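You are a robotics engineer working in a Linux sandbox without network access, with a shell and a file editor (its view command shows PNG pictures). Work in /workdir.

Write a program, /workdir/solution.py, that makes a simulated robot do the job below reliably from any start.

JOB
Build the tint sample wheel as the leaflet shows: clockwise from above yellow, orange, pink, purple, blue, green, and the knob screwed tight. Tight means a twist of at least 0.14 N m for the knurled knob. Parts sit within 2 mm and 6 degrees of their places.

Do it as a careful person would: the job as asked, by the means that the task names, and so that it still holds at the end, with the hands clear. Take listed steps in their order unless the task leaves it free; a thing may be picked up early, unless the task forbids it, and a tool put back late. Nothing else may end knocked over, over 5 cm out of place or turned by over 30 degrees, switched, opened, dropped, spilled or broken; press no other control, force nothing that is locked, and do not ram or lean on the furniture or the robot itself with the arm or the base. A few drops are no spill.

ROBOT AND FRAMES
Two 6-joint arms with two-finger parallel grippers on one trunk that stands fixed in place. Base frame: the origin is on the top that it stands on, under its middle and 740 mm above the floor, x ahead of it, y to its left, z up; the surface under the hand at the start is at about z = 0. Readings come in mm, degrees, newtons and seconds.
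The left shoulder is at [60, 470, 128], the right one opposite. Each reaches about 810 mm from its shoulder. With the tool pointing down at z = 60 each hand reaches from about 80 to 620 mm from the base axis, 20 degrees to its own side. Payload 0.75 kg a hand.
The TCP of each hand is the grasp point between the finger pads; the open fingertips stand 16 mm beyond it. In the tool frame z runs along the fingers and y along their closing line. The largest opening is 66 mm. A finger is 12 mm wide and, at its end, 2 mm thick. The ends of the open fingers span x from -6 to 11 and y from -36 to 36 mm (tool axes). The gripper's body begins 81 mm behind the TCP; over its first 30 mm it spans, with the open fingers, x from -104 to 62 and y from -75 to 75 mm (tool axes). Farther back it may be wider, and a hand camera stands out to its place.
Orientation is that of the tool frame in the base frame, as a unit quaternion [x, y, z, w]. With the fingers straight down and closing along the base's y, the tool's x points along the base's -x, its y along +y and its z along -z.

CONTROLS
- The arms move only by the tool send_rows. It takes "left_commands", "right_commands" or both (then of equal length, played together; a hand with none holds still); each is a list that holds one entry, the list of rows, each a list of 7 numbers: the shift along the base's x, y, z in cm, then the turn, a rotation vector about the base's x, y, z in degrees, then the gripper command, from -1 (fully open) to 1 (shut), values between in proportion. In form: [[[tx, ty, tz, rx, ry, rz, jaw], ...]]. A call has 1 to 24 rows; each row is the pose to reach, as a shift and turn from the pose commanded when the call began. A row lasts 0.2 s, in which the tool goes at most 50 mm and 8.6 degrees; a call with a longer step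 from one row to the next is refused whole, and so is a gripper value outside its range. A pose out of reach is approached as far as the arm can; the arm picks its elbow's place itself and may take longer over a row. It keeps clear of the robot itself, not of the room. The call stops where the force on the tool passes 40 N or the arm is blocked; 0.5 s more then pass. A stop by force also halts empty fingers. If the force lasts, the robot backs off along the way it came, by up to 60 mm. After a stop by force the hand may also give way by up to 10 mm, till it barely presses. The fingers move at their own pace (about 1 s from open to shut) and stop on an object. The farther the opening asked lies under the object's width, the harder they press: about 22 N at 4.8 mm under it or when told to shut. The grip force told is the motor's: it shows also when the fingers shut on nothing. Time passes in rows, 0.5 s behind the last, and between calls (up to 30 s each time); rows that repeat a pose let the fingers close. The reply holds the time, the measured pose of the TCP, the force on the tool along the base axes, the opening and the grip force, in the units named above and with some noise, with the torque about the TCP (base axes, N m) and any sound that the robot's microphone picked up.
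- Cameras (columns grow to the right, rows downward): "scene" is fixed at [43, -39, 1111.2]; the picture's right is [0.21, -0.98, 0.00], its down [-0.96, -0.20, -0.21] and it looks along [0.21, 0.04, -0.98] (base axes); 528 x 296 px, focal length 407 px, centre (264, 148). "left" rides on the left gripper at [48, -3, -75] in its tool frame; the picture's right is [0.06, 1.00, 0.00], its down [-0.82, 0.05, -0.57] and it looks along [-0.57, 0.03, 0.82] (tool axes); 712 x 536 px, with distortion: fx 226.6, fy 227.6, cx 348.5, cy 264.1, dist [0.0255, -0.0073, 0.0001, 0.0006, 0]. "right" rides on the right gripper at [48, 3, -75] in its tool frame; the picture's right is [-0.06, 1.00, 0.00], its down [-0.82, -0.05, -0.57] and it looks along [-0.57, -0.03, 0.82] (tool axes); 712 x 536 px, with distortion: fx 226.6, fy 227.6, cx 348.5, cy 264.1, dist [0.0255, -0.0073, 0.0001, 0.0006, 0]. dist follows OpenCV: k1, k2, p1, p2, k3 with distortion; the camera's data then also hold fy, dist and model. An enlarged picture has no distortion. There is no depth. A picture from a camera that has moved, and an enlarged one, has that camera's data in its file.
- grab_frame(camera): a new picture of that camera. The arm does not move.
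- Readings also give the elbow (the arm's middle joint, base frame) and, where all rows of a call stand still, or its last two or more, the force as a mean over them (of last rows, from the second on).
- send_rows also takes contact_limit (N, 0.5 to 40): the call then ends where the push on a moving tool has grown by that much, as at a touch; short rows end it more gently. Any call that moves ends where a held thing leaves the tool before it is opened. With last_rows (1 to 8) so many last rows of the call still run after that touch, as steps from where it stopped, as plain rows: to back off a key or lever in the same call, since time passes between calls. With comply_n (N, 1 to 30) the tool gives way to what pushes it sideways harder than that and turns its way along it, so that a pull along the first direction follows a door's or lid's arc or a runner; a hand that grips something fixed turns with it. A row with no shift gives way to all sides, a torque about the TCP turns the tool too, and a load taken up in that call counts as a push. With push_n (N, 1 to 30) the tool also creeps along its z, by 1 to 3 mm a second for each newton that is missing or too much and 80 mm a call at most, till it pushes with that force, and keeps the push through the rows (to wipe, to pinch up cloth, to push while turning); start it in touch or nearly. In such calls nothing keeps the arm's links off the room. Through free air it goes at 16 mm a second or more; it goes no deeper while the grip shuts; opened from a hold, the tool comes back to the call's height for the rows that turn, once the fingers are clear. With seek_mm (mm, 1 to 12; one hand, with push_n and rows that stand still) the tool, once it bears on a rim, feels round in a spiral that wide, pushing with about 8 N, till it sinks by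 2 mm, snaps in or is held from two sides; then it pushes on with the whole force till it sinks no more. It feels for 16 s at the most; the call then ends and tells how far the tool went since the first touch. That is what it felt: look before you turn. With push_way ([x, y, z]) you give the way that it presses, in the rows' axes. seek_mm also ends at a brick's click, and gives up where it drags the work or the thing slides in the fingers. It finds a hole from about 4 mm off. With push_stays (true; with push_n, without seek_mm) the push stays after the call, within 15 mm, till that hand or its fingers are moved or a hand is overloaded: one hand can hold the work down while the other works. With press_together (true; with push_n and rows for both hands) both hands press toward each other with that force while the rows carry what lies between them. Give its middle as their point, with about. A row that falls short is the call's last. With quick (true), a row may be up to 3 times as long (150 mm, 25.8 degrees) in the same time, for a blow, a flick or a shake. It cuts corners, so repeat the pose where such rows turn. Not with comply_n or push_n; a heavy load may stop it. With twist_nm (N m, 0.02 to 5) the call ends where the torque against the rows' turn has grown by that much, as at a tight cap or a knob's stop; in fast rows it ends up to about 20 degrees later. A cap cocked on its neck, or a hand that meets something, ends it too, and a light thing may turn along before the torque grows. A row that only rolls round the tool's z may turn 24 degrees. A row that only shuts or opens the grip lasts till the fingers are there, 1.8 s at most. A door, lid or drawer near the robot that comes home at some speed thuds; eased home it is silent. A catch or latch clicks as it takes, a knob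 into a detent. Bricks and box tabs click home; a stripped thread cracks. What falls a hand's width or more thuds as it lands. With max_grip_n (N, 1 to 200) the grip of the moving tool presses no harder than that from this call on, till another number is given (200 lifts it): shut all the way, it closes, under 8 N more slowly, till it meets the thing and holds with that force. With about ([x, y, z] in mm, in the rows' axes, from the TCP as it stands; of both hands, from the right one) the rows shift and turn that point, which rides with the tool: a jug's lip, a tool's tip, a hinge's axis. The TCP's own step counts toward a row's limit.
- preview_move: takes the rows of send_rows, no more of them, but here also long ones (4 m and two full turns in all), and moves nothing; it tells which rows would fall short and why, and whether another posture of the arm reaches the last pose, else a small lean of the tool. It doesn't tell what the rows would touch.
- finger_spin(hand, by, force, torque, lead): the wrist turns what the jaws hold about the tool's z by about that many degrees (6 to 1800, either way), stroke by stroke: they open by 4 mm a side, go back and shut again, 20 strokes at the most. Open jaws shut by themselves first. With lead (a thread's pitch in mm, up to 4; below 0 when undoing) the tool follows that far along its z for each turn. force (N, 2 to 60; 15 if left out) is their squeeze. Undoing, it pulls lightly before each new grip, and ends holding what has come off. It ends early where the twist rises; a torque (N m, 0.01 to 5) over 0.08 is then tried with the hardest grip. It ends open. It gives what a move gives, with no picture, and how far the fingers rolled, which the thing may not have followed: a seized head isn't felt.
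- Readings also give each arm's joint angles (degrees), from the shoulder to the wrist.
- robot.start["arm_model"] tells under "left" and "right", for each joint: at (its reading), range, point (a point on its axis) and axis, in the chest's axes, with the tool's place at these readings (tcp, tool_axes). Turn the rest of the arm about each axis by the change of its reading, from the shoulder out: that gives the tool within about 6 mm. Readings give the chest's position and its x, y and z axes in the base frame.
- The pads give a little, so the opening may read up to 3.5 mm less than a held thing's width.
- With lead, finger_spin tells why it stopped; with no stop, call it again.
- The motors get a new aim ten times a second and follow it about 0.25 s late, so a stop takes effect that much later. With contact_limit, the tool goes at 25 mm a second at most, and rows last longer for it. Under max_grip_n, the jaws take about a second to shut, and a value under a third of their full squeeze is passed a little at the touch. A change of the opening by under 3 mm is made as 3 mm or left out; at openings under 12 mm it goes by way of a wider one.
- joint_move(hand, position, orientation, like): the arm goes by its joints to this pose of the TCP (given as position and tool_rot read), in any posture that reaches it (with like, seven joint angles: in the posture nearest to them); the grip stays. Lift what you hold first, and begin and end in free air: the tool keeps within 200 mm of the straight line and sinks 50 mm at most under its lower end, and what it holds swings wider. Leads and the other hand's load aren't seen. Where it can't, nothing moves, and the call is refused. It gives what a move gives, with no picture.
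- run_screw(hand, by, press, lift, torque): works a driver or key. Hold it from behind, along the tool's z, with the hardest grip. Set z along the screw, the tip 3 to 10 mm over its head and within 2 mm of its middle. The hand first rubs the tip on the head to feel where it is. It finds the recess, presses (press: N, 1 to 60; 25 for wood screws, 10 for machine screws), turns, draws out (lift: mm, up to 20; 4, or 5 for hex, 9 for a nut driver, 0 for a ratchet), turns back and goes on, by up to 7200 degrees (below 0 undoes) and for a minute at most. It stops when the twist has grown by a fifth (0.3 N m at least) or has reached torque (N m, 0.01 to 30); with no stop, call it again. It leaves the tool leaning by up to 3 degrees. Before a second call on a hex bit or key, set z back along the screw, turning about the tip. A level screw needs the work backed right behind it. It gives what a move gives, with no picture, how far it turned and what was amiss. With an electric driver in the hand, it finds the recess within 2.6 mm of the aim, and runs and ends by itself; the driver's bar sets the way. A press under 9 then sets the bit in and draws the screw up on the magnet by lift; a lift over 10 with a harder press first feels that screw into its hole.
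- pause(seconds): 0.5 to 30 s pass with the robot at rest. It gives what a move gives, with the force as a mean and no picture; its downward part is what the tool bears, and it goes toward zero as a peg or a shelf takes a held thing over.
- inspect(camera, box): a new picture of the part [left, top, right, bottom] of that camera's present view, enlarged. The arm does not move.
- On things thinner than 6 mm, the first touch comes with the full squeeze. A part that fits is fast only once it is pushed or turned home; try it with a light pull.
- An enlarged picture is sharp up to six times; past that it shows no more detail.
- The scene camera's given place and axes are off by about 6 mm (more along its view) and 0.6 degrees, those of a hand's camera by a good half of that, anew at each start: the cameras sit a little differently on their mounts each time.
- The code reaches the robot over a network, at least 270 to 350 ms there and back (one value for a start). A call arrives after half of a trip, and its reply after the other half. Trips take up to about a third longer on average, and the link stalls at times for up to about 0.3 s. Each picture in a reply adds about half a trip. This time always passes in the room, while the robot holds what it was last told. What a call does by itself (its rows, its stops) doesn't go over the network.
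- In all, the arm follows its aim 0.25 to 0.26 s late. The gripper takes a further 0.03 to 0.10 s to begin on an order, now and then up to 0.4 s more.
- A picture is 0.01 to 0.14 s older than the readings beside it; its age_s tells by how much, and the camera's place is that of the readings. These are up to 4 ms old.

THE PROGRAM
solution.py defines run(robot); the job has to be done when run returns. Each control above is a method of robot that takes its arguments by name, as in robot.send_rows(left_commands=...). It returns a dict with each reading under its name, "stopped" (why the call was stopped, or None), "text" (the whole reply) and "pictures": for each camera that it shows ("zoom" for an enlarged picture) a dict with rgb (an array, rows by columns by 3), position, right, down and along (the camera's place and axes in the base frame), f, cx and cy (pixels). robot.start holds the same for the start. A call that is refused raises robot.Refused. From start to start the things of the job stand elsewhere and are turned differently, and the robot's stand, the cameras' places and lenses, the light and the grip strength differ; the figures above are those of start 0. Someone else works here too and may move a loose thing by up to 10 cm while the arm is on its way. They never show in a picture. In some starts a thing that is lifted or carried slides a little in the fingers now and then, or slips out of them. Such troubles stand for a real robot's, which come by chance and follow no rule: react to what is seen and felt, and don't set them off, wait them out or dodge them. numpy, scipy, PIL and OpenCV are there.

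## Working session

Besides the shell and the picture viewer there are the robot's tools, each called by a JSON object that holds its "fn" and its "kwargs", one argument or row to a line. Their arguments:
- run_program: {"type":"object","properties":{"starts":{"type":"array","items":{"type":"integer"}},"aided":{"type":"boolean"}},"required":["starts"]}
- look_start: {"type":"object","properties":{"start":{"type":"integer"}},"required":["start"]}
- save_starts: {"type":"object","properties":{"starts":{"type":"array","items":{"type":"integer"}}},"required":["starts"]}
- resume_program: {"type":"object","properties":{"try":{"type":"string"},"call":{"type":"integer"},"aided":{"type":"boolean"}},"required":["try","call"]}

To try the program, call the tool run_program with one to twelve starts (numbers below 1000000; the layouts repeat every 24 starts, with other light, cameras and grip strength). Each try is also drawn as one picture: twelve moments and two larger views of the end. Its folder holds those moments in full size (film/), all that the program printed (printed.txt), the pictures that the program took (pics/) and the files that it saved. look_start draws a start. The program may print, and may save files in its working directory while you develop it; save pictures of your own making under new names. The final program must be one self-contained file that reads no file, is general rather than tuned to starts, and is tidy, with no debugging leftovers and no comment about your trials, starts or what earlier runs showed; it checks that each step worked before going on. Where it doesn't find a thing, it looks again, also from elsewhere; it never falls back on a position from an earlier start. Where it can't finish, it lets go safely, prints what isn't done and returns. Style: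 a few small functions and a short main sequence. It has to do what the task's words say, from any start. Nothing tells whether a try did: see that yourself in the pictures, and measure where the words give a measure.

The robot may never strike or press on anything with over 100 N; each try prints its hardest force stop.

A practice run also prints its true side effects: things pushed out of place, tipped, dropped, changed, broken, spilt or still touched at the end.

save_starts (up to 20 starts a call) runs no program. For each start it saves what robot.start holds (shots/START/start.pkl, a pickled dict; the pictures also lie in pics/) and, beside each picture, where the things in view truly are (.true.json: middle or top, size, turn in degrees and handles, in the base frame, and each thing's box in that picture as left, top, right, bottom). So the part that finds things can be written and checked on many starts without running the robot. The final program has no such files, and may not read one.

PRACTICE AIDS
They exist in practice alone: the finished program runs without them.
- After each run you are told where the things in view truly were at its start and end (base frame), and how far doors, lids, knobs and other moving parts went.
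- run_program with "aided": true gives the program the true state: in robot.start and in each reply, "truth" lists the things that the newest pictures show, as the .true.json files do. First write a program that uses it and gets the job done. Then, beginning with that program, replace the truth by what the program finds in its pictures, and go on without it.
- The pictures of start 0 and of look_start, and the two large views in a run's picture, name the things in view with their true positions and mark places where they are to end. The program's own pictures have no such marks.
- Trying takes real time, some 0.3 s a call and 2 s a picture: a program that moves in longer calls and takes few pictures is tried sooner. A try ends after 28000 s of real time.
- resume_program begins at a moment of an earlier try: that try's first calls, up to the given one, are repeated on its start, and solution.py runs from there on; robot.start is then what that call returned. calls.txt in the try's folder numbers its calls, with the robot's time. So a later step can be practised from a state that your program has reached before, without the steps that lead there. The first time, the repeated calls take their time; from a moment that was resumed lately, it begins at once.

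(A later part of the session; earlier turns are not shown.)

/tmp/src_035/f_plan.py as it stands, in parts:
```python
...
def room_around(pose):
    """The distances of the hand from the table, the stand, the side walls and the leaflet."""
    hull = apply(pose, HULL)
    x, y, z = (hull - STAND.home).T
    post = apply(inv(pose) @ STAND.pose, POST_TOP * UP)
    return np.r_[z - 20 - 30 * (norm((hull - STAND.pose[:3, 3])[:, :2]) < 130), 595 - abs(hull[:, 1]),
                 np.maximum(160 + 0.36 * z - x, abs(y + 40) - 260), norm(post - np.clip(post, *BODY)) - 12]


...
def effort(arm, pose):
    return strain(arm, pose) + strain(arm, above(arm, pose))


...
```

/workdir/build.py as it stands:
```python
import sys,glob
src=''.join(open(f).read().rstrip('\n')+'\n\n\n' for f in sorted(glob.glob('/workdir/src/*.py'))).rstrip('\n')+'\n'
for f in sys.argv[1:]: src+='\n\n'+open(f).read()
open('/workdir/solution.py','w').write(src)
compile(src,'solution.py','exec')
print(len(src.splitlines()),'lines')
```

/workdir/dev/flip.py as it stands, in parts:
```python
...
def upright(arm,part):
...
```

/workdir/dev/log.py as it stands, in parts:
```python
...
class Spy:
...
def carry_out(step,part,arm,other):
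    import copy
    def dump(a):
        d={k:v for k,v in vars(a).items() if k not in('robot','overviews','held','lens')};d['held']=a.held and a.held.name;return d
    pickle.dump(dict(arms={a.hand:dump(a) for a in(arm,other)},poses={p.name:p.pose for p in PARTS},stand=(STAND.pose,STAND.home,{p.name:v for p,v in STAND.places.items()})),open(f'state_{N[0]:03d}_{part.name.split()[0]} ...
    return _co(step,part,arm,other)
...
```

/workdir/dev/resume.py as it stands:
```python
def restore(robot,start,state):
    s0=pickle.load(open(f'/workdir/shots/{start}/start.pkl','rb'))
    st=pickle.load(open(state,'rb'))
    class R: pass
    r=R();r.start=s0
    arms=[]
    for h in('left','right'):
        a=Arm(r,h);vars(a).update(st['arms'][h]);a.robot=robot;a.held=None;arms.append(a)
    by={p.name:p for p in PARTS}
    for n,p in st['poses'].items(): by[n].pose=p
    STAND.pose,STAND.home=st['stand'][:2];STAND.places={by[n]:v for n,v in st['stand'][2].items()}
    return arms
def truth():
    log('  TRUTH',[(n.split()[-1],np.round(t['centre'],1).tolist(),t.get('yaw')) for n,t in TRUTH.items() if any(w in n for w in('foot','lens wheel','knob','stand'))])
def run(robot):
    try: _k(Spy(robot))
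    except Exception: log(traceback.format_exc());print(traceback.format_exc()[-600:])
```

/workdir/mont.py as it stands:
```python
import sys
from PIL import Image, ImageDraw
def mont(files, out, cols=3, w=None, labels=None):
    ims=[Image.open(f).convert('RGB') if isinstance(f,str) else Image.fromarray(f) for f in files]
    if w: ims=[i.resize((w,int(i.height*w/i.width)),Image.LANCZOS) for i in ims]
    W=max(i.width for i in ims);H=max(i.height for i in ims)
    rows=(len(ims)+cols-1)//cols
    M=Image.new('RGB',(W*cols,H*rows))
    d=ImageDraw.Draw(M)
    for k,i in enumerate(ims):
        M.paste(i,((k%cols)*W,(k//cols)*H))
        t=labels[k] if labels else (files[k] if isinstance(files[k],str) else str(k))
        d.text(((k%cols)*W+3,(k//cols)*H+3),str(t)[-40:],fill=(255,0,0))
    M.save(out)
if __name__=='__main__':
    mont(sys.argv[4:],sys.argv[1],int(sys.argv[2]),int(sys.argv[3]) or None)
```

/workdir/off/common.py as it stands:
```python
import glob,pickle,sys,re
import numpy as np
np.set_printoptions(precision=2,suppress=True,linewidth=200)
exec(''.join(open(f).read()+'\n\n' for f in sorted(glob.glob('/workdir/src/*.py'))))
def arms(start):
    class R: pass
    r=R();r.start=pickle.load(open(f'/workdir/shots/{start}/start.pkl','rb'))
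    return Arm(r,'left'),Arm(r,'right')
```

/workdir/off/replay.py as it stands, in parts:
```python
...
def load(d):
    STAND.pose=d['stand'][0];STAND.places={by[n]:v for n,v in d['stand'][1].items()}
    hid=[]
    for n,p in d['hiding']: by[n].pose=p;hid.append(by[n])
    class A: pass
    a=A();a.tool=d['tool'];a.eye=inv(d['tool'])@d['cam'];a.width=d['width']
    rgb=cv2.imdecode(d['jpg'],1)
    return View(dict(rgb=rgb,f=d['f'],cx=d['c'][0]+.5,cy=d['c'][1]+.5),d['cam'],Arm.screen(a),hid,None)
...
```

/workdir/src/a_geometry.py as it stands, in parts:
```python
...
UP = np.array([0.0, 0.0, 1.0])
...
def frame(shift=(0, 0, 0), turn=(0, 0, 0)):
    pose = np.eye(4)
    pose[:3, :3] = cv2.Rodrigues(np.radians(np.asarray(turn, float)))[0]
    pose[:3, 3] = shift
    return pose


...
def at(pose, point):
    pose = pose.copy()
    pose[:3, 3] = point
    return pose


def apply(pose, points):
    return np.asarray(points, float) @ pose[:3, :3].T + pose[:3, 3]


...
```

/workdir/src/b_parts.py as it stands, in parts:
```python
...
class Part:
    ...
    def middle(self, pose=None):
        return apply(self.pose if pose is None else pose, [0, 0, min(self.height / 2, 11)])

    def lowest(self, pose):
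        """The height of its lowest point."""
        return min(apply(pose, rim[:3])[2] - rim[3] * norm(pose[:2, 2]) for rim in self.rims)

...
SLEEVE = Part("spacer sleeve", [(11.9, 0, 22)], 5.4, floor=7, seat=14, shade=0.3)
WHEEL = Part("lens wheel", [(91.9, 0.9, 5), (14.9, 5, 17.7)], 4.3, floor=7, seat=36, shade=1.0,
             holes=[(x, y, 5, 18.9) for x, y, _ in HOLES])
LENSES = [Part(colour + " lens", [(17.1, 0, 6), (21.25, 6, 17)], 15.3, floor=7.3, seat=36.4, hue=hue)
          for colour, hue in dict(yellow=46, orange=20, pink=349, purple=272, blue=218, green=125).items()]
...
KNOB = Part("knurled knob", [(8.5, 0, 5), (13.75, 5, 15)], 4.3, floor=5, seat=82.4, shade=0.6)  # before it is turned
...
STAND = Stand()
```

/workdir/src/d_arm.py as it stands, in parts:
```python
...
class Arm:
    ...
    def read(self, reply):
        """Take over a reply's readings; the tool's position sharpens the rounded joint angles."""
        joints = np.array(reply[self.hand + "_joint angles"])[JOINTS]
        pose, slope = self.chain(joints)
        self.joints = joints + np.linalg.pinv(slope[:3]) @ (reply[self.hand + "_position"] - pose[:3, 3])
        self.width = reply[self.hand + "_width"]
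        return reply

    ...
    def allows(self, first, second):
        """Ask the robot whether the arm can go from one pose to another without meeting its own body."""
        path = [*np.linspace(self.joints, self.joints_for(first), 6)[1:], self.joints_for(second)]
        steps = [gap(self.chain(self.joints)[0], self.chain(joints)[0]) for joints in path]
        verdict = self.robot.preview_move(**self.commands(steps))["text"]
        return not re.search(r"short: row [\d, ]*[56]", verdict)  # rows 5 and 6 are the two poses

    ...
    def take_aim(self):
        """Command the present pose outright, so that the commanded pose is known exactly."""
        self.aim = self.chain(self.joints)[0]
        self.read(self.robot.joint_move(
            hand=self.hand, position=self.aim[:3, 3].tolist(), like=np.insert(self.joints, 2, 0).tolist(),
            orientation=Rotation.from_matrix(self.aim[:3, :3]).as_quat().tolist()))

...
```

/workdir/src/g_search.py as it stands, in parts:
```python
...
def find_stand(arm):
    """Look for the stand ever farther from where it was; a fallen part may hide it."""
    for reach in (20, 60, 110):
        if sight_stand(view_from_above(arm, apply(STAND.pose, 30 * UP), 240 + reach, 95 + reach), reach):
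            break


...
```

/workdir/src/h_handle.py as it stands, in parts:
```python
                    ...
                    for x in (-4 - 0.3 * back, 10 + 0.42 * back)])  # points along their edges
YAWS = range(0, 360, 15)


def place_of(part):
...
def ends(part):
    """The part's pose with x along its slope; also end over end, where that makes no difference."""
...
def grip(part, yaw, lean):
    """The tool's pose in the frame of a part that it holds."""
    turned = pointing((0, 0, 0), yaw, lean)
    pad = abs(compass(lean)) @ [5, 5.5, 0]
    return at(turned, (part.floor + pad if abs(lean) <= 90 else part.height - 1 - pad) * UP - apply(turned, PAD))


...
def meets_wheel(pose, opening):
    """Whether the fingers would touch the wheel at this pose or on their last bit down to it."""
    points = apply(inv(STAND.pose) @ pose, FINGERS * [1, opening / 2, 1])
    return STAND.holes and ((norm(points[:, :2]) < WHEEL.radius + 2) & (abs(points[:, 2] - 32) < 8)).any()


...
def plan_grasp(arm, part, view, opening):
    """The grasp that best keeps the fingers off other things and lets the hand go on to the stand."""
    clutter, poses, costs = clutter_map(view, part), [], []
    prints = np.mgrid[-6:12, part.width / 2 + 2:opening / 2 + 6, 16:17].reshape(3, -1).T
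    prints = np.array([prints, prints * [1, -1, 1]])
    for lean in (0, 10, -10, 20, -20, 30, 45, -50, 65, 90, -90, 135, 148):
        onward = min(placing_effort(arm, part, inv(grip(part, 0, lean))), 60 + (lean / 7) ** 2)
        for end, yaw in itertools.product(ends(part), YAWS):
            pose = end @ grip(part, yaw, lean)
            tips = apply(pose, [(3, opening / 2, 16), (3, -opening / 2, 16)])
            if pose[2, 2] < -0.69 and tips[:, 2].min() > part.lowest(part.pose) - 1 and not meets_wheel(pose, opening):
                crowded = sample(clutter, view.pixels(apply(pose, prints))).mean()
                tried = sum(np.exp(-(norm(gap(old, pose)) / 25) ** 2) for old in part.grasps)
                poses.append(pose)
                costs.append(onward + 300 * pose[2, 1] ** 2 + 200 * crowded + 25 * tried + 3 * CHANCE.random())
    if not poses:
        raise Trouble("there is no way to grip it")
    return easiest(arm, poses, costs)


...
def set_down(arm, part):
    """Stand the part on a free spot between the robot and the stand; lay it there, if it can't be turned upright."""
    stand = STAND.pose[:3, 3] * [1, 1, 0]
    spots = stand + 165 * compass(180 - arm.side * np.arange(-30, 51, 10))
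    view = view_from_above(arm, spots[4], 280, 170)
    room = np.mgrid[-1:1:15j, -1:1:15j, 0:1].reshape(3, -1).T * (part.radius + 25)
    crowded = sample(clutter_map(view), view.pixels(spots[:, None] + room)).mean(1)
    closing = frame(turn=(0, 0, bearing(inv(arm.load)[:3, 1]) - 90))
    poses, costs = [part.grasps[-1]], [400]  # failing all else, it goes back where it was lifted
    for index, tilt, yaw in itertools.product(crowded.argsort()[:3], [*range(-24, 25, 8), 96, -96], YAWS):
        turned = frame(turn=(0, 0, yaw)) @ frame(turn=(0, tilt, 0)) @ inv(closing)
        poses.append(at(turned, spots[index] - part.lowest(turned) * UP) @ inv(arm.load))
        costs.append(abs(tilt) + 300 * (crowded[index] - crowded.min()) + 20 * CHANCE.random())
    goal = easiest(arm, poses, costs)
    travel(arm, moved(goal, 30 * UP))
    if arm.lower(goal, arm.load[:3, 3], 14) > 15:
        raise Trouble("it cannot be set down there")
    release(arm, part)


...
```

View /workdir/runs/042_start15/film/11_683s.png

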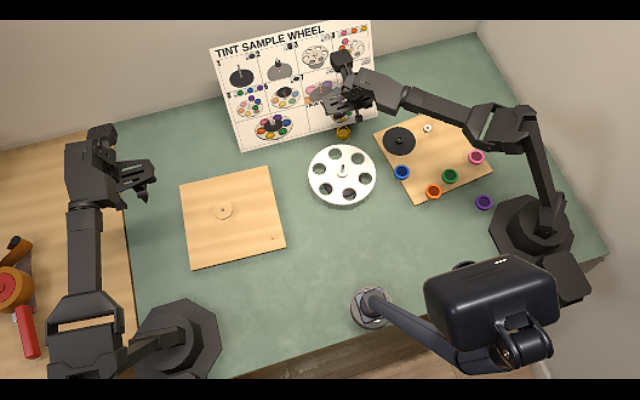

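```bash
cd /workdir && python3 mont.py /tmp/m.png 2 780 shots/2/pics/000_scene.png shots/6/pics/000_scene.png shots/8/pics/000_scene.png shots/51/pics/000_scene.png; cat shots/51/pics/000_scene.json; python3 -c "
import cv2
for n in (196,208): print(cv2.imread(f'runs/042_start15/pics/{n+50}_zoom.png') is not None)"; ls runs/042_start15/pics | grep -v json | head -60 | tr '\n' ' '
```

```text
{"position": [-69.3, -174.1, 1063.8], "right": [0.1635, -0.9865, 0.0], "down": [-0.9273, -0.1537, -0.3413], "along": [0.3367, 0.0558, -0.94], "f": 406.6, "cx": 264.0, "cy": 148.0, "age_s": 0.094}True
True
000_left.png 000_right.png 000_scene.png 006_zoom.png 010_zoom.png 013_zoom.png 016_zoom.png 018_zoom.png 021_zoom.png 023_zoom.png 026_zoom.png 029_zoom.png 031_zoom.png 034_zoom.png 036_zoom.png 039_zoom.png 041_zoom.png 043_zoom.png 048_zoom.png 050_zoom.png 053_zoom.png 055_zoom.png 058_zoom.png 061_zoom.png 063_zoom.png 066_zoom.png 068_zoom.png 069_zoom.png 074_zoom.png 077_zoom.png 080_zoom.png 085_zoom.png 092_zoom.png 105_zoom.png 106_zoom.png 122_zoom.png 123_zoom.png 128_zoom.png 135_zoom.png 149_zoom.png 150_zoom.png 170_zoom.png 171_zoom.png 178_zoom.png 183_zoom.png 201_zoom.png 220_zoom.png 223_zoom.png 227_zoom.png 233_zoom.png 236_zoom.png 239_zoom.png 242_zoom.png 246_zoom.png 249_zoom.png 254_zoom.png 258_zoom.png 262_zoom.png 270_zoom.png 273_zoom.png 
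```

View /tmp/m.png

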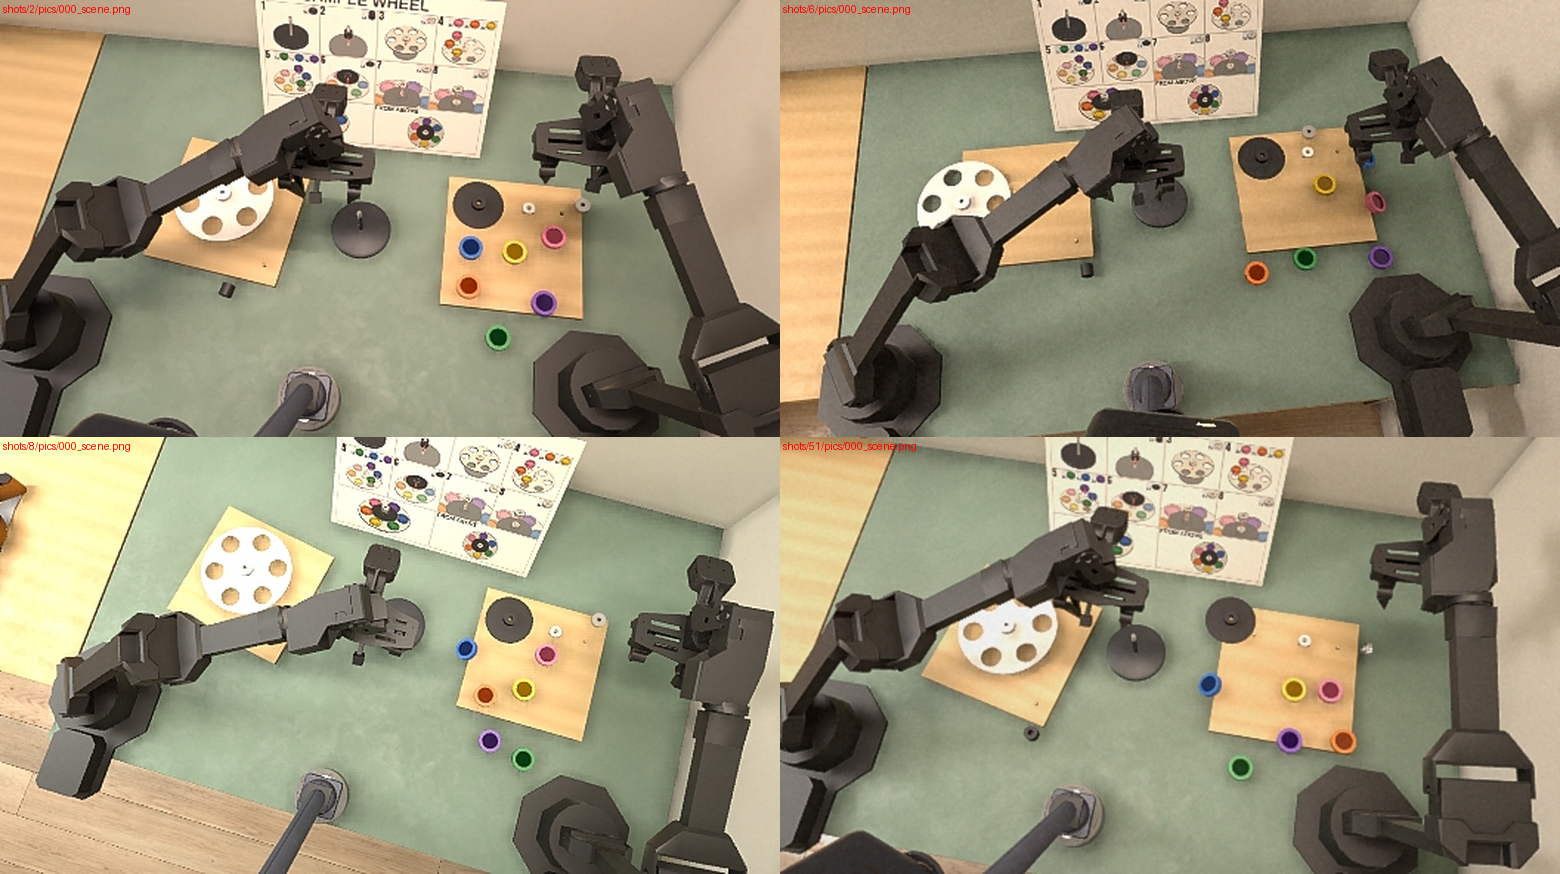

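```bash
cd /workdir && python3 - <<'EOF'
import json,numpy as np,cv2
for s,yc,edge,pts in [(2,-45,-210,[(479,157),(507,0)]),(51,-49,-210,[(1263-780,585-437),(1289-780,0)]),(8,-61,-210,[(526,576-437),(586,3)]),(6,-58,210,[(1054-780,131),(1029-780,0)])]:
    c=json.load(open(f'shots/{s}/pics/000_scene.json'));P=np.array(c['position'])
    rays=[np.array(c['along'])+(u/1.477-c['cx'])/c['f']*np.array(c['right'])+(v/1.477-c['cy'])/c['f']*np.array(c['down']) for u,v in pts]
    b=P+rays[0]*(-P[2]/rays[0][2]); t=P+rays[1]*((b[1]-P[1])/rays[1][1])
    print(s,b.round(),t.round(),'slope',round((t[0]-b[0])/t[2],2))
EOF
python3 mont.py /tmp/m.png 3 520 runs/042_start15/pics/{227,233,236,239,242,246}_zoom.png; cat runs/042_start15/pics/236_zoom.json
```

```text
2 [ 470. -252.    0.] [ 614. -252.  274.] slope 0.52
51 [ 488. -268.    0.] [ 718. -268.  155.] slope 1.49
8 [ 537. -278.    0.] [ 689. -278.  264.] slope 0.58
6 [545. 161.   0.] [682. 161. 228.] slope 0.6
{"position": [304.0, -470.8, 357.7], "right": [-0.9897, 0.1147, -0.0854], "down": [0.0599, 0.8749, 0.4806], "along": [0.1299, 0.4706, -0.8727], "f": 331.9, "cx": 349.5, "cy": 379.6, "age_s": 0.04}
```

View /tmp/m.png

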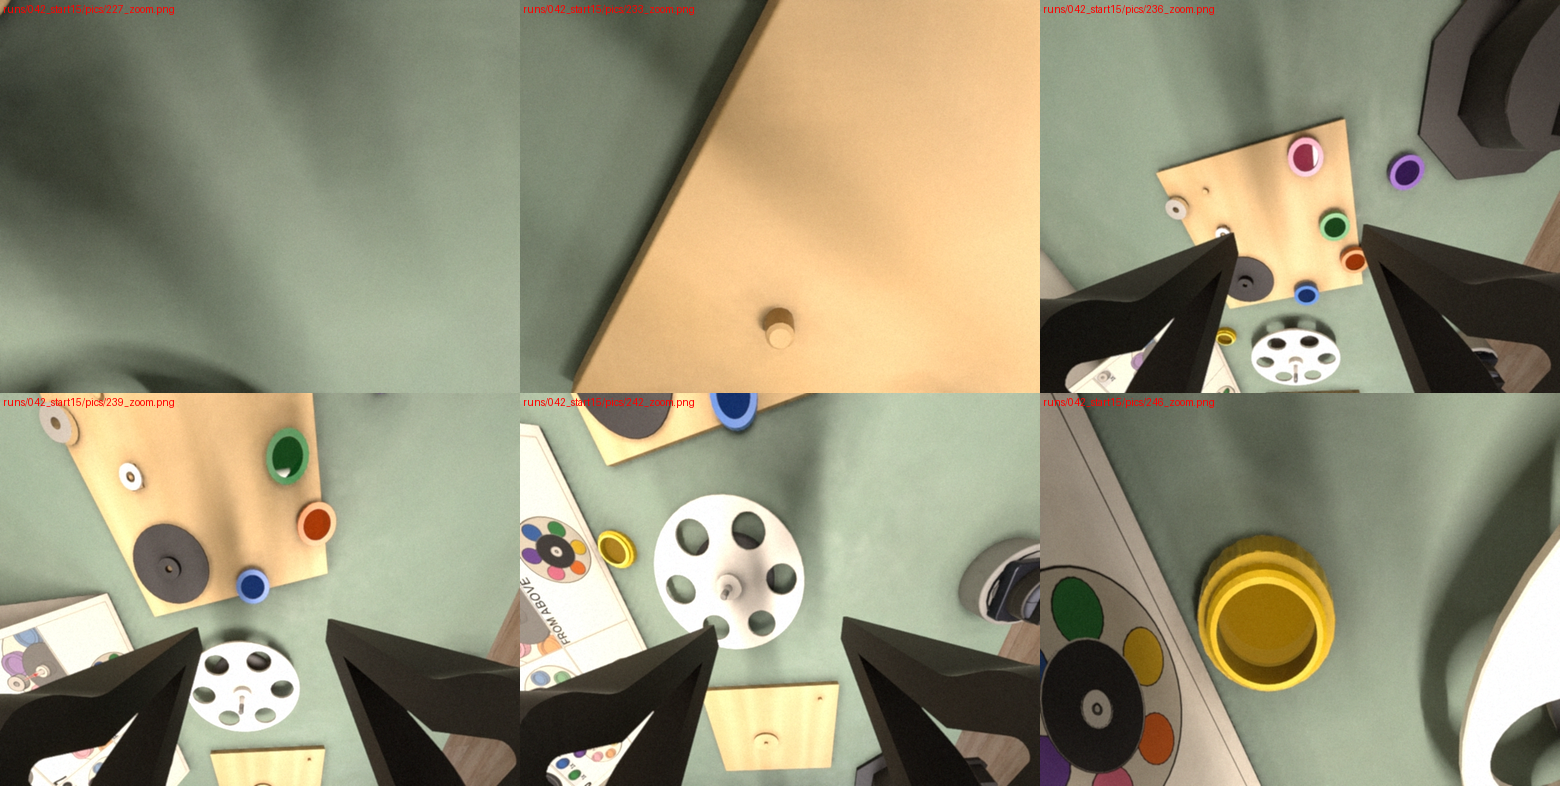

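```bash
cd /workdir && python3 - <<'EOF'
def sub(f,a,b):
    s=open(f).read(); assert s.count(a)==1,(f,a,s.count(a)); open(f,'w').write(s.replace(a,b))
sub('src/f_plan.py','160 + 0.36 * z - x','150 + 0.5 * z - x')
H='src/h_handle.py'
sub(H,'for lean in (0, 10, -10, 20, -20, 30, 45, -50, 65, 90, -90, 135, 148):','for lean in LEANS:')
sub(H,'''YAWS = range(0, 360, 15)
''','''YAWS = range(0, 360, 15)
LEANS = (0, 10, -10, 20, -20, 30, 45, -50, 65, 90, -90, 135, 148, 165, 180, 195)  # of the fingers against a part's axis
''')
sub(H,'[*range(-24, 25, 8), 96, -96]','[*range(-24, 25, 8), 96, -96, 180]')
sub(H,'''    """Stand the part on a free spot between the robot and the stand; lay it there, if it can't be turned upright."""''','''    """Put the part on a free spot between the robot and the stand, as nearly upright as the grasp allows."""''')
EOF
cat > off/blind.py <<'EOF'
exec(open('/workdir/off/common.py').read())
start,fx=int(sys.argv[1]),float(sys.argv[2])
L,R=arms(start)
STAND.home=np.array([fx,-45,0.]);STAND.pose=frame(STAND.home);STAND.places[SLEEVE]=14*UP;STAND.places[WHEEL]=36*UP
part={'lens':LENSES[0],'knob':KNOB}[sys.argv[3]];opening=min(66,part.width+18)
def ok(arm):
    c=[]
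    for lean in LEANS:
        for end,yaw in itertools.product(ends(part),YAWS):
            pose=end@grip(part,yaw,lean)
            if pose[2,2]>=-0.69: continue
            tips=apply(pose,[(3,opening/2,16),(3,-opening/2,16)])
            if tips[:,2].min()>part.lowest(part.pose)-1 and not meets_wheel(pose,opening) and room_around(pose).min()>-4: c.append(pose)
    c.sort(key=lambda p:-min(room_around(p).min(),20)+10*p[2,2])
    return any(effort(arm,p)<200 for p in c[:40])
turns=[(0,0,0),(180,0,0),(90,0,0),(0,90,0)]
ys=range(315,-586,-60)
print('     '+''.join(f'{y:6d}' for y in ys))
for x in range(int(fx)+170,60,-30):
    row=''
    for y in ys:
        if np.hypot(x-fx,y+45)<76 or np.hypot(x-60,abs(y)-470)<140 or (x>fx+150 and abs(y+45)<210): row+='      ';continue
        s=''
        for t in turns:
            p=frame(turn=t);part.pose=at(p,(np.array([x,y,0])-part.middle(p))*[1,1,0]-part.lowest(p)*UP)
            s+='.' if ok(R) else 'l' if ok(L) else 'X'
        row+='  '+s
    print(f'{x:4d} '+row,flush=True)
EOF
python3 build.py; (timeout 570 python3 off/blind.py 53 359 lens > /tmp/b1.txt 2>&1 &) ; timeout 570 python3 off/blind.py 51 309 lens > /tmp/b2.txt 2>&1; sleep 5; cat /tmp/b1.txt /tmp/b2.txt
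```

```text
1251 lines
        315   255   195   135    75    15   -45  -105  -165  -225  -285  -345  -405  -465  -525  -585
 529   llll  llll  llll                                            ....  ....  ....  ....  ....  XXXX
 499   llll  llll  llll  llll  l.ll  ..lX  ...X  ...X  ....  ....  ....  ....  ....  ....  ....  XXXX
 469   llll  llll  llll  llll  llll  ..Xl  X.X.  ....  ....  ....  ....  ....  ....  ....  ....  XXXX
 439   llll  llll  llll  llll  llll  XXXX  XXXX  .XXX  ....  ....  ....  ....  ....  ....  ....  XXXX
 409   llll  llll  llll  llll  llll  XXXX        XXXX  ....  ....  ....  ....  ....  ....  ....  XXXX
 379   llll  llll  llll  ll.l  l.ll                    ...X  ....  ....  ....  ....  ....  ....  XXXX
 349   llll  llll  ll.l  ll.l  l..X                    ...X  ....  ....  ....  ....  ....  ....  XXXX
 319   llll  llll  ll.l  ll..  ll..                    ....  ....  ....  ....  ....  ....  ....  XXXX
 289   llll  llll  ll.l  ll..  .l..  XXXX        XXXX  ....  ....  ....  ....  ....  ....  ....  XXXX
 259   llll  llll  ll.l  ll..  .l..  ..X.  ..X.  ..X.  ....  ....  ....  ....  ....  ....  ....  XXXX
 229   llll  llll  ll.l  ll..  .l..  ....  ....  ....  ....  ....  ....  ....  ....  ....  ....  XXXX
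 199   llll  llll  ll.l  ll..  ....  ....  ....  ....  ....  ....  ....  ....  ....        ....  XXXX
 169   llll  llll  ll..  ll..  ....  ....  ....  ....  ....  ....  ....  ....                    XXXX
 139   llll  llll  ll..  ll..  ....  ....  ....  ....  ....  ....  ....  ....                        
        315   255   195   135    75    15   -45  -105  -165  -225  -285  -345  -405  -465  -525  -585
 479   llll  llll  llll                                            ....  ....  ....  ....  ....  XXXX
 449   llll  llll  llll  llll  ..ll  ...X  ...X  ....  ....  ....  ....  ....  ....  ....  ....  XXXX
 419   llll  llll  llll  llll  .lll  ..X.  ..X.  ....  ....  ....  ....  ....  ....  ....  ....  XXXX
 389   llll  llll  llll  ll.l  .lll  XXXX  XXXX  .XXX  ....  ....  ....  ....  ....  ....  ....  XXXX
 359   llll  llll  llll  ll.l  ll.l  XXXX        XXXX  ....  ....  ....  ....  ....  ....  ....  XXXX
 329   llll  llll  ll.l  ll..  l..l                    ...X  ....  ....  ....  ....  ....  ....  XXXX
 299   llll  llll  ll.l  ll..  ...X                    ...X  ....  ....  ....  ....  ....  ....  XXXX
 269   llll  llll  ll.l  ll..  .l..                    ....  ....  ....  ....  ....  ....  ....  XXXX
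 239   llll  llll  ll.l  ll..  .l..  XXXX        XXXX  ....  ....  ....  ....  ....  ....  ....  XXXX
 209   llll  llll  ll.l  ll..  ....  ..X.  ..X.  ..X.  ....  ....  ....  ....  ....  ....  ....  XXXX
 179   llll  llll  ll..  ll..  ....  ....  ....  ....  ....  ....  ....  ....                    XXXX
 149   llll  llll  ll..  ll..  ....  ....  ....  ....  ....  ....  ....  ....                    XXXX
 119   lXll  llll  ll..  ll..  ....  ....  ....  ....  ....  ....  ....                              
  89   lXll  llll  ll..  ll..  ....  ....  ....  ....  ....  ....  ....                              
```

```bash
cd /workdir && python3 - <<'EOF'
def sub(f,a,b):
    s=open(f).read(); assert s.count(a)==1,(f,a,s.count(a)); open(f,'w').write(s.replace(a,b))
sub('src/h_handle.py','''LEANS = (0, 10, -10, 20, -20, 30, 45, -50, 65, 90, -90, 135, 148, 165, 180, 195)  # of the fingers against a part's axis
''','''LEANS = (0, 10, -10, 20, -20, 30, 45,  # of the fingers against the axis of a part that is upright,
         -50, 65, -70, 90, -90, 110, -110, 135, 148, 165, 180, 195)  # on its side or upside down
''')
EOF
python3 build.py dev/log.py
```

```text
1355 lines
```

{"fn": "run_program", "kwargs": {
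  "starts": [15]
}}

```text
start 15: the program ran to its end; ended at 1321 s after 753 calls; force stops 0; side effects: none; picture: runs/044_start15/film.png
truly, at the start (base frame, mm): spacer sleeve middle [171.0, 112.0, 11.0], turned -6.0 degrees; lens wheel middle [329.0, 398.0, 21.0], turned -91.0 degrees; yellow sample lens middle [418.0, -415.0, 21.0], turned 39.0 degrees; orange sample lens middle [240.0, -266.0, 21.0], turned 119.0 degrees; pink sample lens middle [303.0, -422.0, 21.0], turned -96.0 degrees; purple sample lens middle [174.0, -387.0, 9.0], turned 42.0 degrees; blue sample lens middle [321.0, -206.0, 21.0], turned 47.0 degrees; green sample lens middle [270.0, -327.0, 21.0], turned -83.0 degrees; keeper disc middle [422.0, -240.0, 20.0], turned -83.0 degrees; nylon washer middle [434.0, -332.0, 22.0], turned -83.0 degrees; knurled knob middle [486.0, -378.0, 20.0], turned -78.0 degrees; right tint wheel parts board middle [361.0, -316.0, 12.0], turned -83.0 degrees; left tint wheel parts board middle [344.0, 273.0, 12.0], turned -93.0 degrees; red tape gun middle [273.0, 829.0, 29.0], turned 10.0 degrees; wheel foot middle [359.0, -45.0, 45.0], turned -90.0 degrees
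truly, at the end (base frame, mm): lens wheel middle [359.0, -45.0, 45.0], turned -150.0 degrees; yellow sample lens middle [423.0, -46.0, 45.0], turned -9.0 degrees; orange sample lens middle [391.0, -101.0, 45.0], turned 171.0 degrees; pink sample lens middle [327.0, -101.0, 45.0], turned -126.0 degrees; purple sample lens middle [295.0, -46.0, 45.0], turned 153.0 degrees; blue sample lens middle [327.0, 10.0, 45.0], turned -179.0 degrees; green sample lens middle [390.0, 10.0, 45.0], turned 21.0 degrees; keeper disc middle [358.0, -45.0, 62.0], turned -34.0 degrees; nylon washer middle [359.0, -46.0, 72.0], turned -110.0 degrees; knurled knob middle [359.0, -45.0, 83.0], turned 177.0 degrees; right tint wheel parts board middle [360.0, -316.0, 12.0], turned -83.0 degrees; left tint wheel parts board middle [344.0, 273.0, 12.0], turned -93.0 degrees
yellow lens: the stand is no longer where it was
calls 753 cpu 136
```

{"fn": "save_starts", "kwargs": {
  "starts": [15]
}}

```text
shots/15: start.pkl, pics/000_scene.true.json, pics/000_right.true.json, pics/000_left.true.json
```

```bash
cd /workdir && R=runs/044_start15; grep -v '^\[[0-9]*\]        ' $R/log.txt | sed -n '/> fit right yellow/,/> fit right orange/p' | cut -c1-170 | head -60; ls $R/state*yellow*; cat > dev/k7.py <<'EOF'
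def _k(robot):
    import glob
    left,right=restore(robot,15,sorted(glob.glob('/workdir/runs/044_start15/state_*_yellow.pkl'))[0])
    for a in (left,right):
        a.read(robot.start);a.lag=np.zeros(6);a.jaw=float(np.clip(1-a.width/33,-1,1))
    right.take_aim()
    LENSES[0].pose=frame((500,-90,0))
    try:
        find_stand(right)
        carry_out(fit,LENSES[0],right,left)
    finally:
        pickle.dump(D,open('d.pkl','wb'))
EOF
python3 build.py dev/log.py dev/resume.py dev/k7.py
```

```text
[150] > fit right yellow lens
[150] > is_seated right yellow lens
[150] < is_seated False
[150] > find right yellow lens
[154]    locate yellow lens sup 1.00 n 145 <[ 407.15 -393.35   14.68] z[-0.    0.02  1.  ]> 
[154] > pick right yellow lens view
[154] > plan_grasp right yellow lens view 60.50
[155] < plan_grasp <[ 407.1  -394.76   39.75] z[ 0.01  0.34 -0.94]>
[156]    open_to 60.50 -> 60.9
[159]    locate yellow lens sup 1.00 n 144 <[ 407.59 -393.45   13.99] z[-0.    0.01  1.  ]> d [ 0.44 -0.1  -0.69  0.1  -0.03  0.  ]
[164]    lower -> 0.42 tilt [0.25 0.22 0.77] joints [   1.   11.  118.   18.   51. -102.]
[165]    open_to 0.00 -> 41.5
[166] > insert right yellow lens
[169] > measure_load right yellow lens
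[170]    locate yellow lens sup 0.95 n 123 <[434.03 -37.18  67.43] z[0. 0. 1.]> d [-2.2  -0.88  2.06 -0.84  0.35 -0.  ]
[171]    locate STAND sup 0.23 n 75 <[370.48 -29.07  -1.72] z[-0. -0.  1.]> d [ -2.62  11.1   -1.03   0.33  -0.24 -24.43]
[171] ! insert Trouble('the stand is no longer where it was')
[171] ! fit Trouble('the stand is no longer where it was')
[171] > back_off left
[171] > back_off right
[171] > set_down right yellow lens
[187]    lower -> -0.51 tilt [ 0.24  0.77 -1.21] joints [ 70.  10. 123. -31.  31.  61.]
[187] > release right yellow lens
[188]    open_to 52.50 -> 52.7
[189] > find_stand right
[192]    locate STAND sup 0.19 n 148 <[394.97 -22.17  -1.98] z[-0. -0.  1.]> d [21.87 18.   -1.29  0.24 -0.39 -0.95]
[195]    locate STAND sup 0.88 n 643 <[333.06 -24.51   0.02] z[ 0. -0.  1.]> d [-40.04  15.65   0.71   0.26  -0.01   1.3 ]
[195] > fit right yellow lens
[195] > is_seated right yellow lens
[195] < is_seated False
[195] > find right yellow lens
[199]    locate yellow lens sup 1.00 n 145 <[ 229.38 -122.43    0.67] z[0.01 0.   1.  ]> 
[199] > pick right yellow lens view
[199] > plan_grasp right yellow lens view 60.50
[200] < plan_grasp <[ 228.54 -123.56   25.74] z[ 0.2   0.27 -0.94]>
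[201]    open_to 60.50 -> 60.5
[205]    locate yellow lens sup 0.99 n 143 <[ 230.25 -122.42    0.35] z[0.01 0.   1.  ]> d [ 0.86  0.01 -0.32 -0.06 -0.04  0.  ]
[212]    lower -> -0.44 tilt [-0.06 -0.32  0.28] joints [ 66.   8. 125. -17.  25.  21.]
[213]    open_to 0.00 -> 41.5
[214] > insert right yellow lens
[217] > measure_load right yellow lens
[218]    locate yellow lens sup 0.89 n 119 <[397.73 -20.21  68.05] z[-0. -0.  1.]> d [ 0.1  -1.14  2.4  -0.12  0.06 -0.04]
[219]    locate STAND sup 0.75 n 252 <[333.09 -24.31  -0.06] z[ 0. -0.  1.]> d [ 0.03  0.2  -0.08 -0.03  0.06 -0.05]
[225]    lower -> -1.98 tilt [-0.23 -0.02  0.13] joints [ 51.  33.  77.  -0.  48. -19.]
[225] < insert <[397.17 -22.65  60.89] z[ 0.14  0.32 -0.94]>
[225] > release right yellow lens
[226]    open_to 52.50 -> 52.4
[227] > is_seated right yellow lens
[230]    locate STAND sup 0.84 n 597 <[332.34 -24.59  -0.2 ] z[ 0. -0.  1.]> d [-0.76 -0.27 -0.15  0.07  0.06  0.48]
[231]    locate yellow lens sup 0.97 n 143 <[396.57 -21.33  35.84] z[0. 0. 1.]> d [ 0.2  -0.39 -0.1  -0.36 -0.22  0.  ]
[231] < is_seated True
[231] < fit True
[231] > fit right orange lens
[417] > fit right yellow lens
[417] > is_seated right yellow lens
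[421]    locate STAND sup 0.83 n 910 <[332.9  -24.97  -1.31] z[-0.  0.  1.]> d [-0.17  0.64 -0.53  0.25 -0.22  0.04]
[422]    locate yellow lens sup 0.97 n 141 <[396.95 -21.96  35.22] z[0. 0. 1.]> d [ 0.23 -0.41 -0.01  0.11  0.15 -0.  ]
[422] < is_seated True
[422] < fit False
[422] > fit right orange lens
runs/044_start15/state_148_yellow.pkl
runs/044_start15/state_417_yellow.pkl
1388 lines
```

{"fn": "resume_program", "kwargs": {
  "try": "042_start15",
  "call": 215
}}

```text
start 15: the program ran to its end; ended at 671 s after 132 calls; force stops 0; side effects: none; picture: runs/046_start15/film.png
truly, at the start (base frame, mm): spacer sleeve middle [171.0, 112.0, 11.0], turned -6.0 degrees; lens wheel middle [329.0, 398.0, 21.0], turned -91.0 degrees; yellow sample lens middle [418.0, -415.0, 21.0], turned 39.0 degrees; orange sample lens middle [240.0, -266.0, 21.0], turned 119.0 degrees; pink sample lens middle [303.0, -422.0, 21.0], turned -96.0 degrees; purple sample lens middle [174.0, -387.0, 9.0], turned 42.0 degrees; blue sample lens middle [321.0, -206.0, 21.0], turned 47.0 degrees; green sample lens middle [270.0, -327.0, 21.0], turned -83.0 degrees; keeper disc middle [422.0, -240.0, 20.0], turned -83.0 degrees; nylon washer middle [434.0, -332.0, 22.0], turned -83.0 degrees; knurled knob middle [486.0, -378.0, 20.0], turned -78.0 degrees; right tint wheel parts board middle [361.0, -316.0, 12.0], turned -83.0 degrees; left tint wheel parts board middle [344.0, 273.0, 12.0], turned -93.0 degrees; red tape gun middle [273.0, 829.0, 29.0], turned 10.0 degrees; wheel foot middle [359.0, -45.0, 45.0], turned -90.0 degrees
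truly, at the end (base frame, mm): lens wheel middle [359.0, -45.0, 45.0], turned -151.0 degrees; yellow sample lens middle [423.0, -46.0, 44.0], turned 148.0 degrees; orange sample lens middle [240.0, -266.0, 21.0], turned 119.0 degrees; pink sample lens middle [303.0, -422.0, 21.0], turned -96.0 degrees; purple sample lens middle [174.0, -387.0, 9.0], turned 42.0 degrees; blue sample lens middle [321.0, -206.0, 21.0], turned 47.0 degrees; green sample lens middle [270.0, -327.0, 21.0], turned -83.0 degrees; keeper disc middle [422.0, -240.0, 20.0], turned -83.0 degrees; nylon washer middle [434.0, -332.0, 22.0], turned -83.0 degrees; knurled knob middle [486.0, -378.0, 20.0], turned -78.0 degrees; wheel foot middle [359.0, -45.0, 45.0], turned -90.0 degrees; left tint wheel parts board middle [344.0, 273.0, 12.0], turned -93.0 degrees; tint wheel leaflet middle [623.0, -6.0, 133.0], turned -90.0 degrees; right tint wheel parts board middle [361.0, -316.0, 12.0], turned -83.0 degrees
```

```bash
cd /workdir && cat > off/agree.py <<'EOF'
exec(open('/workdir/off/common.py').read())
L,R=arms(15);print(L.shoulder,R.shoulder,L.pivots[0],R.pivots[0],L.axes[0],R.axes[0])
for f in sorted(glob.glob('runs/02[78]*/log.txt')+glob.glob('runs/03[45]*/log.txt')+glob.glob('runs/04[14]*/log.txt')):
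    feet=[np.array(m.split(),float) for m in re.findall(r'< calibrate \[(.*?)\]',open(f).read())]
    if len(feet)!=2: continue
    sh=[a.pivots[0] for a in(R,L)]
    pl=lambda h:[apply(frame(s,x*UP),ft-s) for s,ft,x in zip(sh,feet,h)]
    h=least_squares(lambda h:np.subtract(*pl(h))[:2],[0,0]).x
    p=pl(h)[0];t=np.array([309 if p[0]<334 else 359,-45,0])
    print(f[5:16],'right err',(feet[0]-t)[:2].round(),'left err',(feet[1]-t)[:2].round(),'headings',h.round(1),'joint err',(p-t)[:2].round())
EOF
python3 off/agree.py; grep -v '^\[[0-9]*\]        ' runs/046_start15/log.txt | grep "locate\|! \|plan_grasp <\|lower ->\|> set_down" | cut -c1-140
```

```text
[ 60.  470.1 128. ] [  60.  -469.9  128. ] [ 60.  470.1  80. ] [  60.  -469.9   80. ] [ 0.  0. -1.] [0. 0. 1.]
027_start29 right err [ 7. -4.] left err [11. 11.] headings [ 1.3 -1.5] joint err [-3.  3.]
027_start3/ right err [ 3. -9.] left err [-5. -3.] headings [ 1.2 -0.1] joint err [-6. -4.]
027_start30 right err [-1. -4.] left err [1. 4.] headings [ 0.7 -0.9] joint err [-6. -0.]
027_start32 right err [-4.  1.] left err [19.  4.] headings [-1.1 -1.6] joint err [ 4. -5.]
027_start35 right err [-14.  10.] left err [-11.  -3.] headings [-1.9  1.2] joint err [0. 2.]
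027_start7/ right err [ 1. -1.] left err [-4. -1.] headings [0.3 0.3] joint err [-1.  0.]
028_start24 right err [1. 3.] left err [-9. -7.] headings [-0.4  1.5] joint err [4. 1.]
028_start25 right err [-0.  2.] left err [8. 5.] headings [-0.1 -0.8] joint err [1. 2.]
028_start26 right err [14.  1.] left err [-6. -4.] headings [0.6 1.7] joint err [10.  3.]
028_start28 right err [-3.  2.] left err [ 1. -2.] headings [-0.7  0.1] joint err [ 3. -1.]
034_start27 right err [ 3. -8.] left err [-5. -3.] headings [1.1 0. ] joint err [-5. -3.]
034_start31 right err [ 0. -2.] left err [-4. -2.] headings [0.2 0.2] joint err [-2. -1.]
034_start33 right err [ 8. -2.] left err [-5. -3.] headings [0.7 0.9] joint err [3. 2.]
034_start34 right err [-2.  2.] left err [-0. -1.] headings [-0.5  0.1] joint err [ 1. -0.]
034_start48 right err [2. 1.] left err [-9. -6.] headings [-0.2  1.3] joint err [3. 0.]
034_start49 right err [0. 3.] left err [7. 4.] headings [-0.4 -0.5] joint err [3. 1.]
035_start24 right err [1. 2.] left err [-9. -7.] headings [-0.4  1.4] joint err [4. 0.]
035_start51 right err [ 4. -8.] left err [-5. -4.] headings [1.  0.1] joint err [-4. -3.]
035_start53 right err [ 7. -4.] left err [10. 12.] headings [ 1.5 -1.5] joint err [-4.  4.]
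035_start54 right err [-1. -3.] left err [2. 4.] headings [ 0.6 -0.9] joint err [-6. -0.]
041_start55 right err [ 1. -3.] left err [-3. -2.] headings [0.3 0.2] joint err [-1. -1.]
041_start56 right err [-4. -0.] left err [19.  4.] headings [-1.  -1.8] joint err [ 3. -6.]
041_start57 right err [ 9. -2.] left err [-4. -3.] headings [0.7 0.8] joint err [3. 1.]
041_start58 right err [-3.  1.] left err [ 0. -2.] headings [-0.5  0.1] joint err [ 1. -1.]
044_start15 right err [-26.  20.] left err [14.  5.] headings [-4.1 -1. ] joint err [ 5. -1.]
[5]    locate STAND sup 0.19 n 144 <[393.16 -24.45  -1.94] z[ 0.03 -0.01  1.  ]> d [20.06 15.71 -1.25  0.63  1.69 -4.36]
[8]    locate STAND sup 0.88 n 632 <[333.26 -24.04   0.08] z[ 0. -0.  1.]> d [-39.84  16.13   0.77   0.29  -0.03  -0.74]
[12]    locate yellow lens sup 0.89 n 194 <[477.45 -71.31  17.47] z[ 0.01 -0.   -1.  ]> 
[13] < plan_grasp <[472.39 -69.86  17.67] z[ 0.25 -0.07 -0.96]>
[19]    locate yellow lens sup 1.00 n 173 <[478.09 -72.04  16.8 ] z[ 0.  0. -1.]> d [ 0.64 -0.73 -0.67  0.13  0.04  0.  ]
[27]    lower -> 0.25 tilt [ 0.58 -0.62  0.32] joints [  49.   47.   59.  -22.   65. -109.]
[30]    locate yellow lens sup 0.95 n 163 <[478.98 -69.83 137.48] z[ 0.01 -0.01 -1.  ]> d [-1.17 -0.55  3.16 -0.88 -0.48  0.11]
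[30] > set_down right yellow lens
[46]    lower -> 0.21 tilt [-0.08 -0.01  0.  ] joints [ 79.  27.  94. -19.  67. -35.]
[52]    locate yellow lens sup 0.84 n 179 <[177.96 -79.53  17.46] z[-0.  0. -1.]> 
[53] < plan_grasp <[181.3  -86.75  16.61] z[-0.22  0.48 -0.85]>
[59]    locate yellow lens sup 1.00 n 169 <[179.23 -79.51  17.44] z[-0. -0. -1.]> d [ 1.27  0.02 -0.02 -0.18  0.05  0.  ]
[66]    lower -> 0.01 tilt [-0.28 -0.26  0.8 ] joints [ 60.  14. 123.  43.  33.  84.]
[69]    locate yellow lens sup 1.00 n 161 <[179.63 -80.69 136.18] z[-0.   -0.02 -1.  ]> d [ 0.75 -1.68  2.79 -0.13 -0.21  0.  ]
[69] > set_down right yellow lens
[85]    lower -> -0.09 tilt [-0.08 -0.69  1.56] joints [  43.   16.  130.   66.   51. -136.]
[91]    locate yellow lens sup 0.28 n 42 <[ 211.8  -144.35   15.09] z[ 0.29 -0.51  0.81]> 
[103]    locate yellow lens sup 0.98 n 140 <[ 219.63 -153.98    0.61] z[0.01 0.   1.  ]> 
[104] < plan_grasp <[ 219.88 -153.49   25.06] z[ 0.08  0.16 -0.98]>
[108]    locate yellow lens sup 1.00 n 143 <[ 220.69 -154.14    0.72] z[0.01 0.01 1.  ]> d [ 1.05 -0.16  0.11 -0.16 -0.22  0.  ]
[113]    lower -> 0.60 tilt [0.18 0.24 0.01] joints [ 63.   7. 124.  -6.  37.  -0.]
[119]    locate yellow lens sup 0.93 n 112 <[395.44 -21.01  67.22] z[ 0.   -0.02  1.  ]> d [-2.06  1.34  2.32  0.52  0.38  0.  ]
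[120]    locate STAND sup 0.84 n 281 <[333.33 -24.36  -0.25] z[-0. -0.  1.]> d [ 0.06 -0.31 -0.32  0.07 -0.11 -0.09]
[125]    lower -> 0.14 tilt [-0.03  0.31 -0.25] joints [53. 38. 64. -8. 65.  7.]
[131]    locate STAND sup 0.86 n 612 <[332.58 -23.84  -0.44] z[ 0. -0.  1.]> d [-0.75  0.52 -0.2  -0.04  0.19 -0.15]
[132]    locate yellow lens sup 0.98 n 142 <[397.16 -23.31  34.91] z[0. 0. 1.]> d [ 0.47 -0.07 -0.85 -0.24  0.    0.  ]
```

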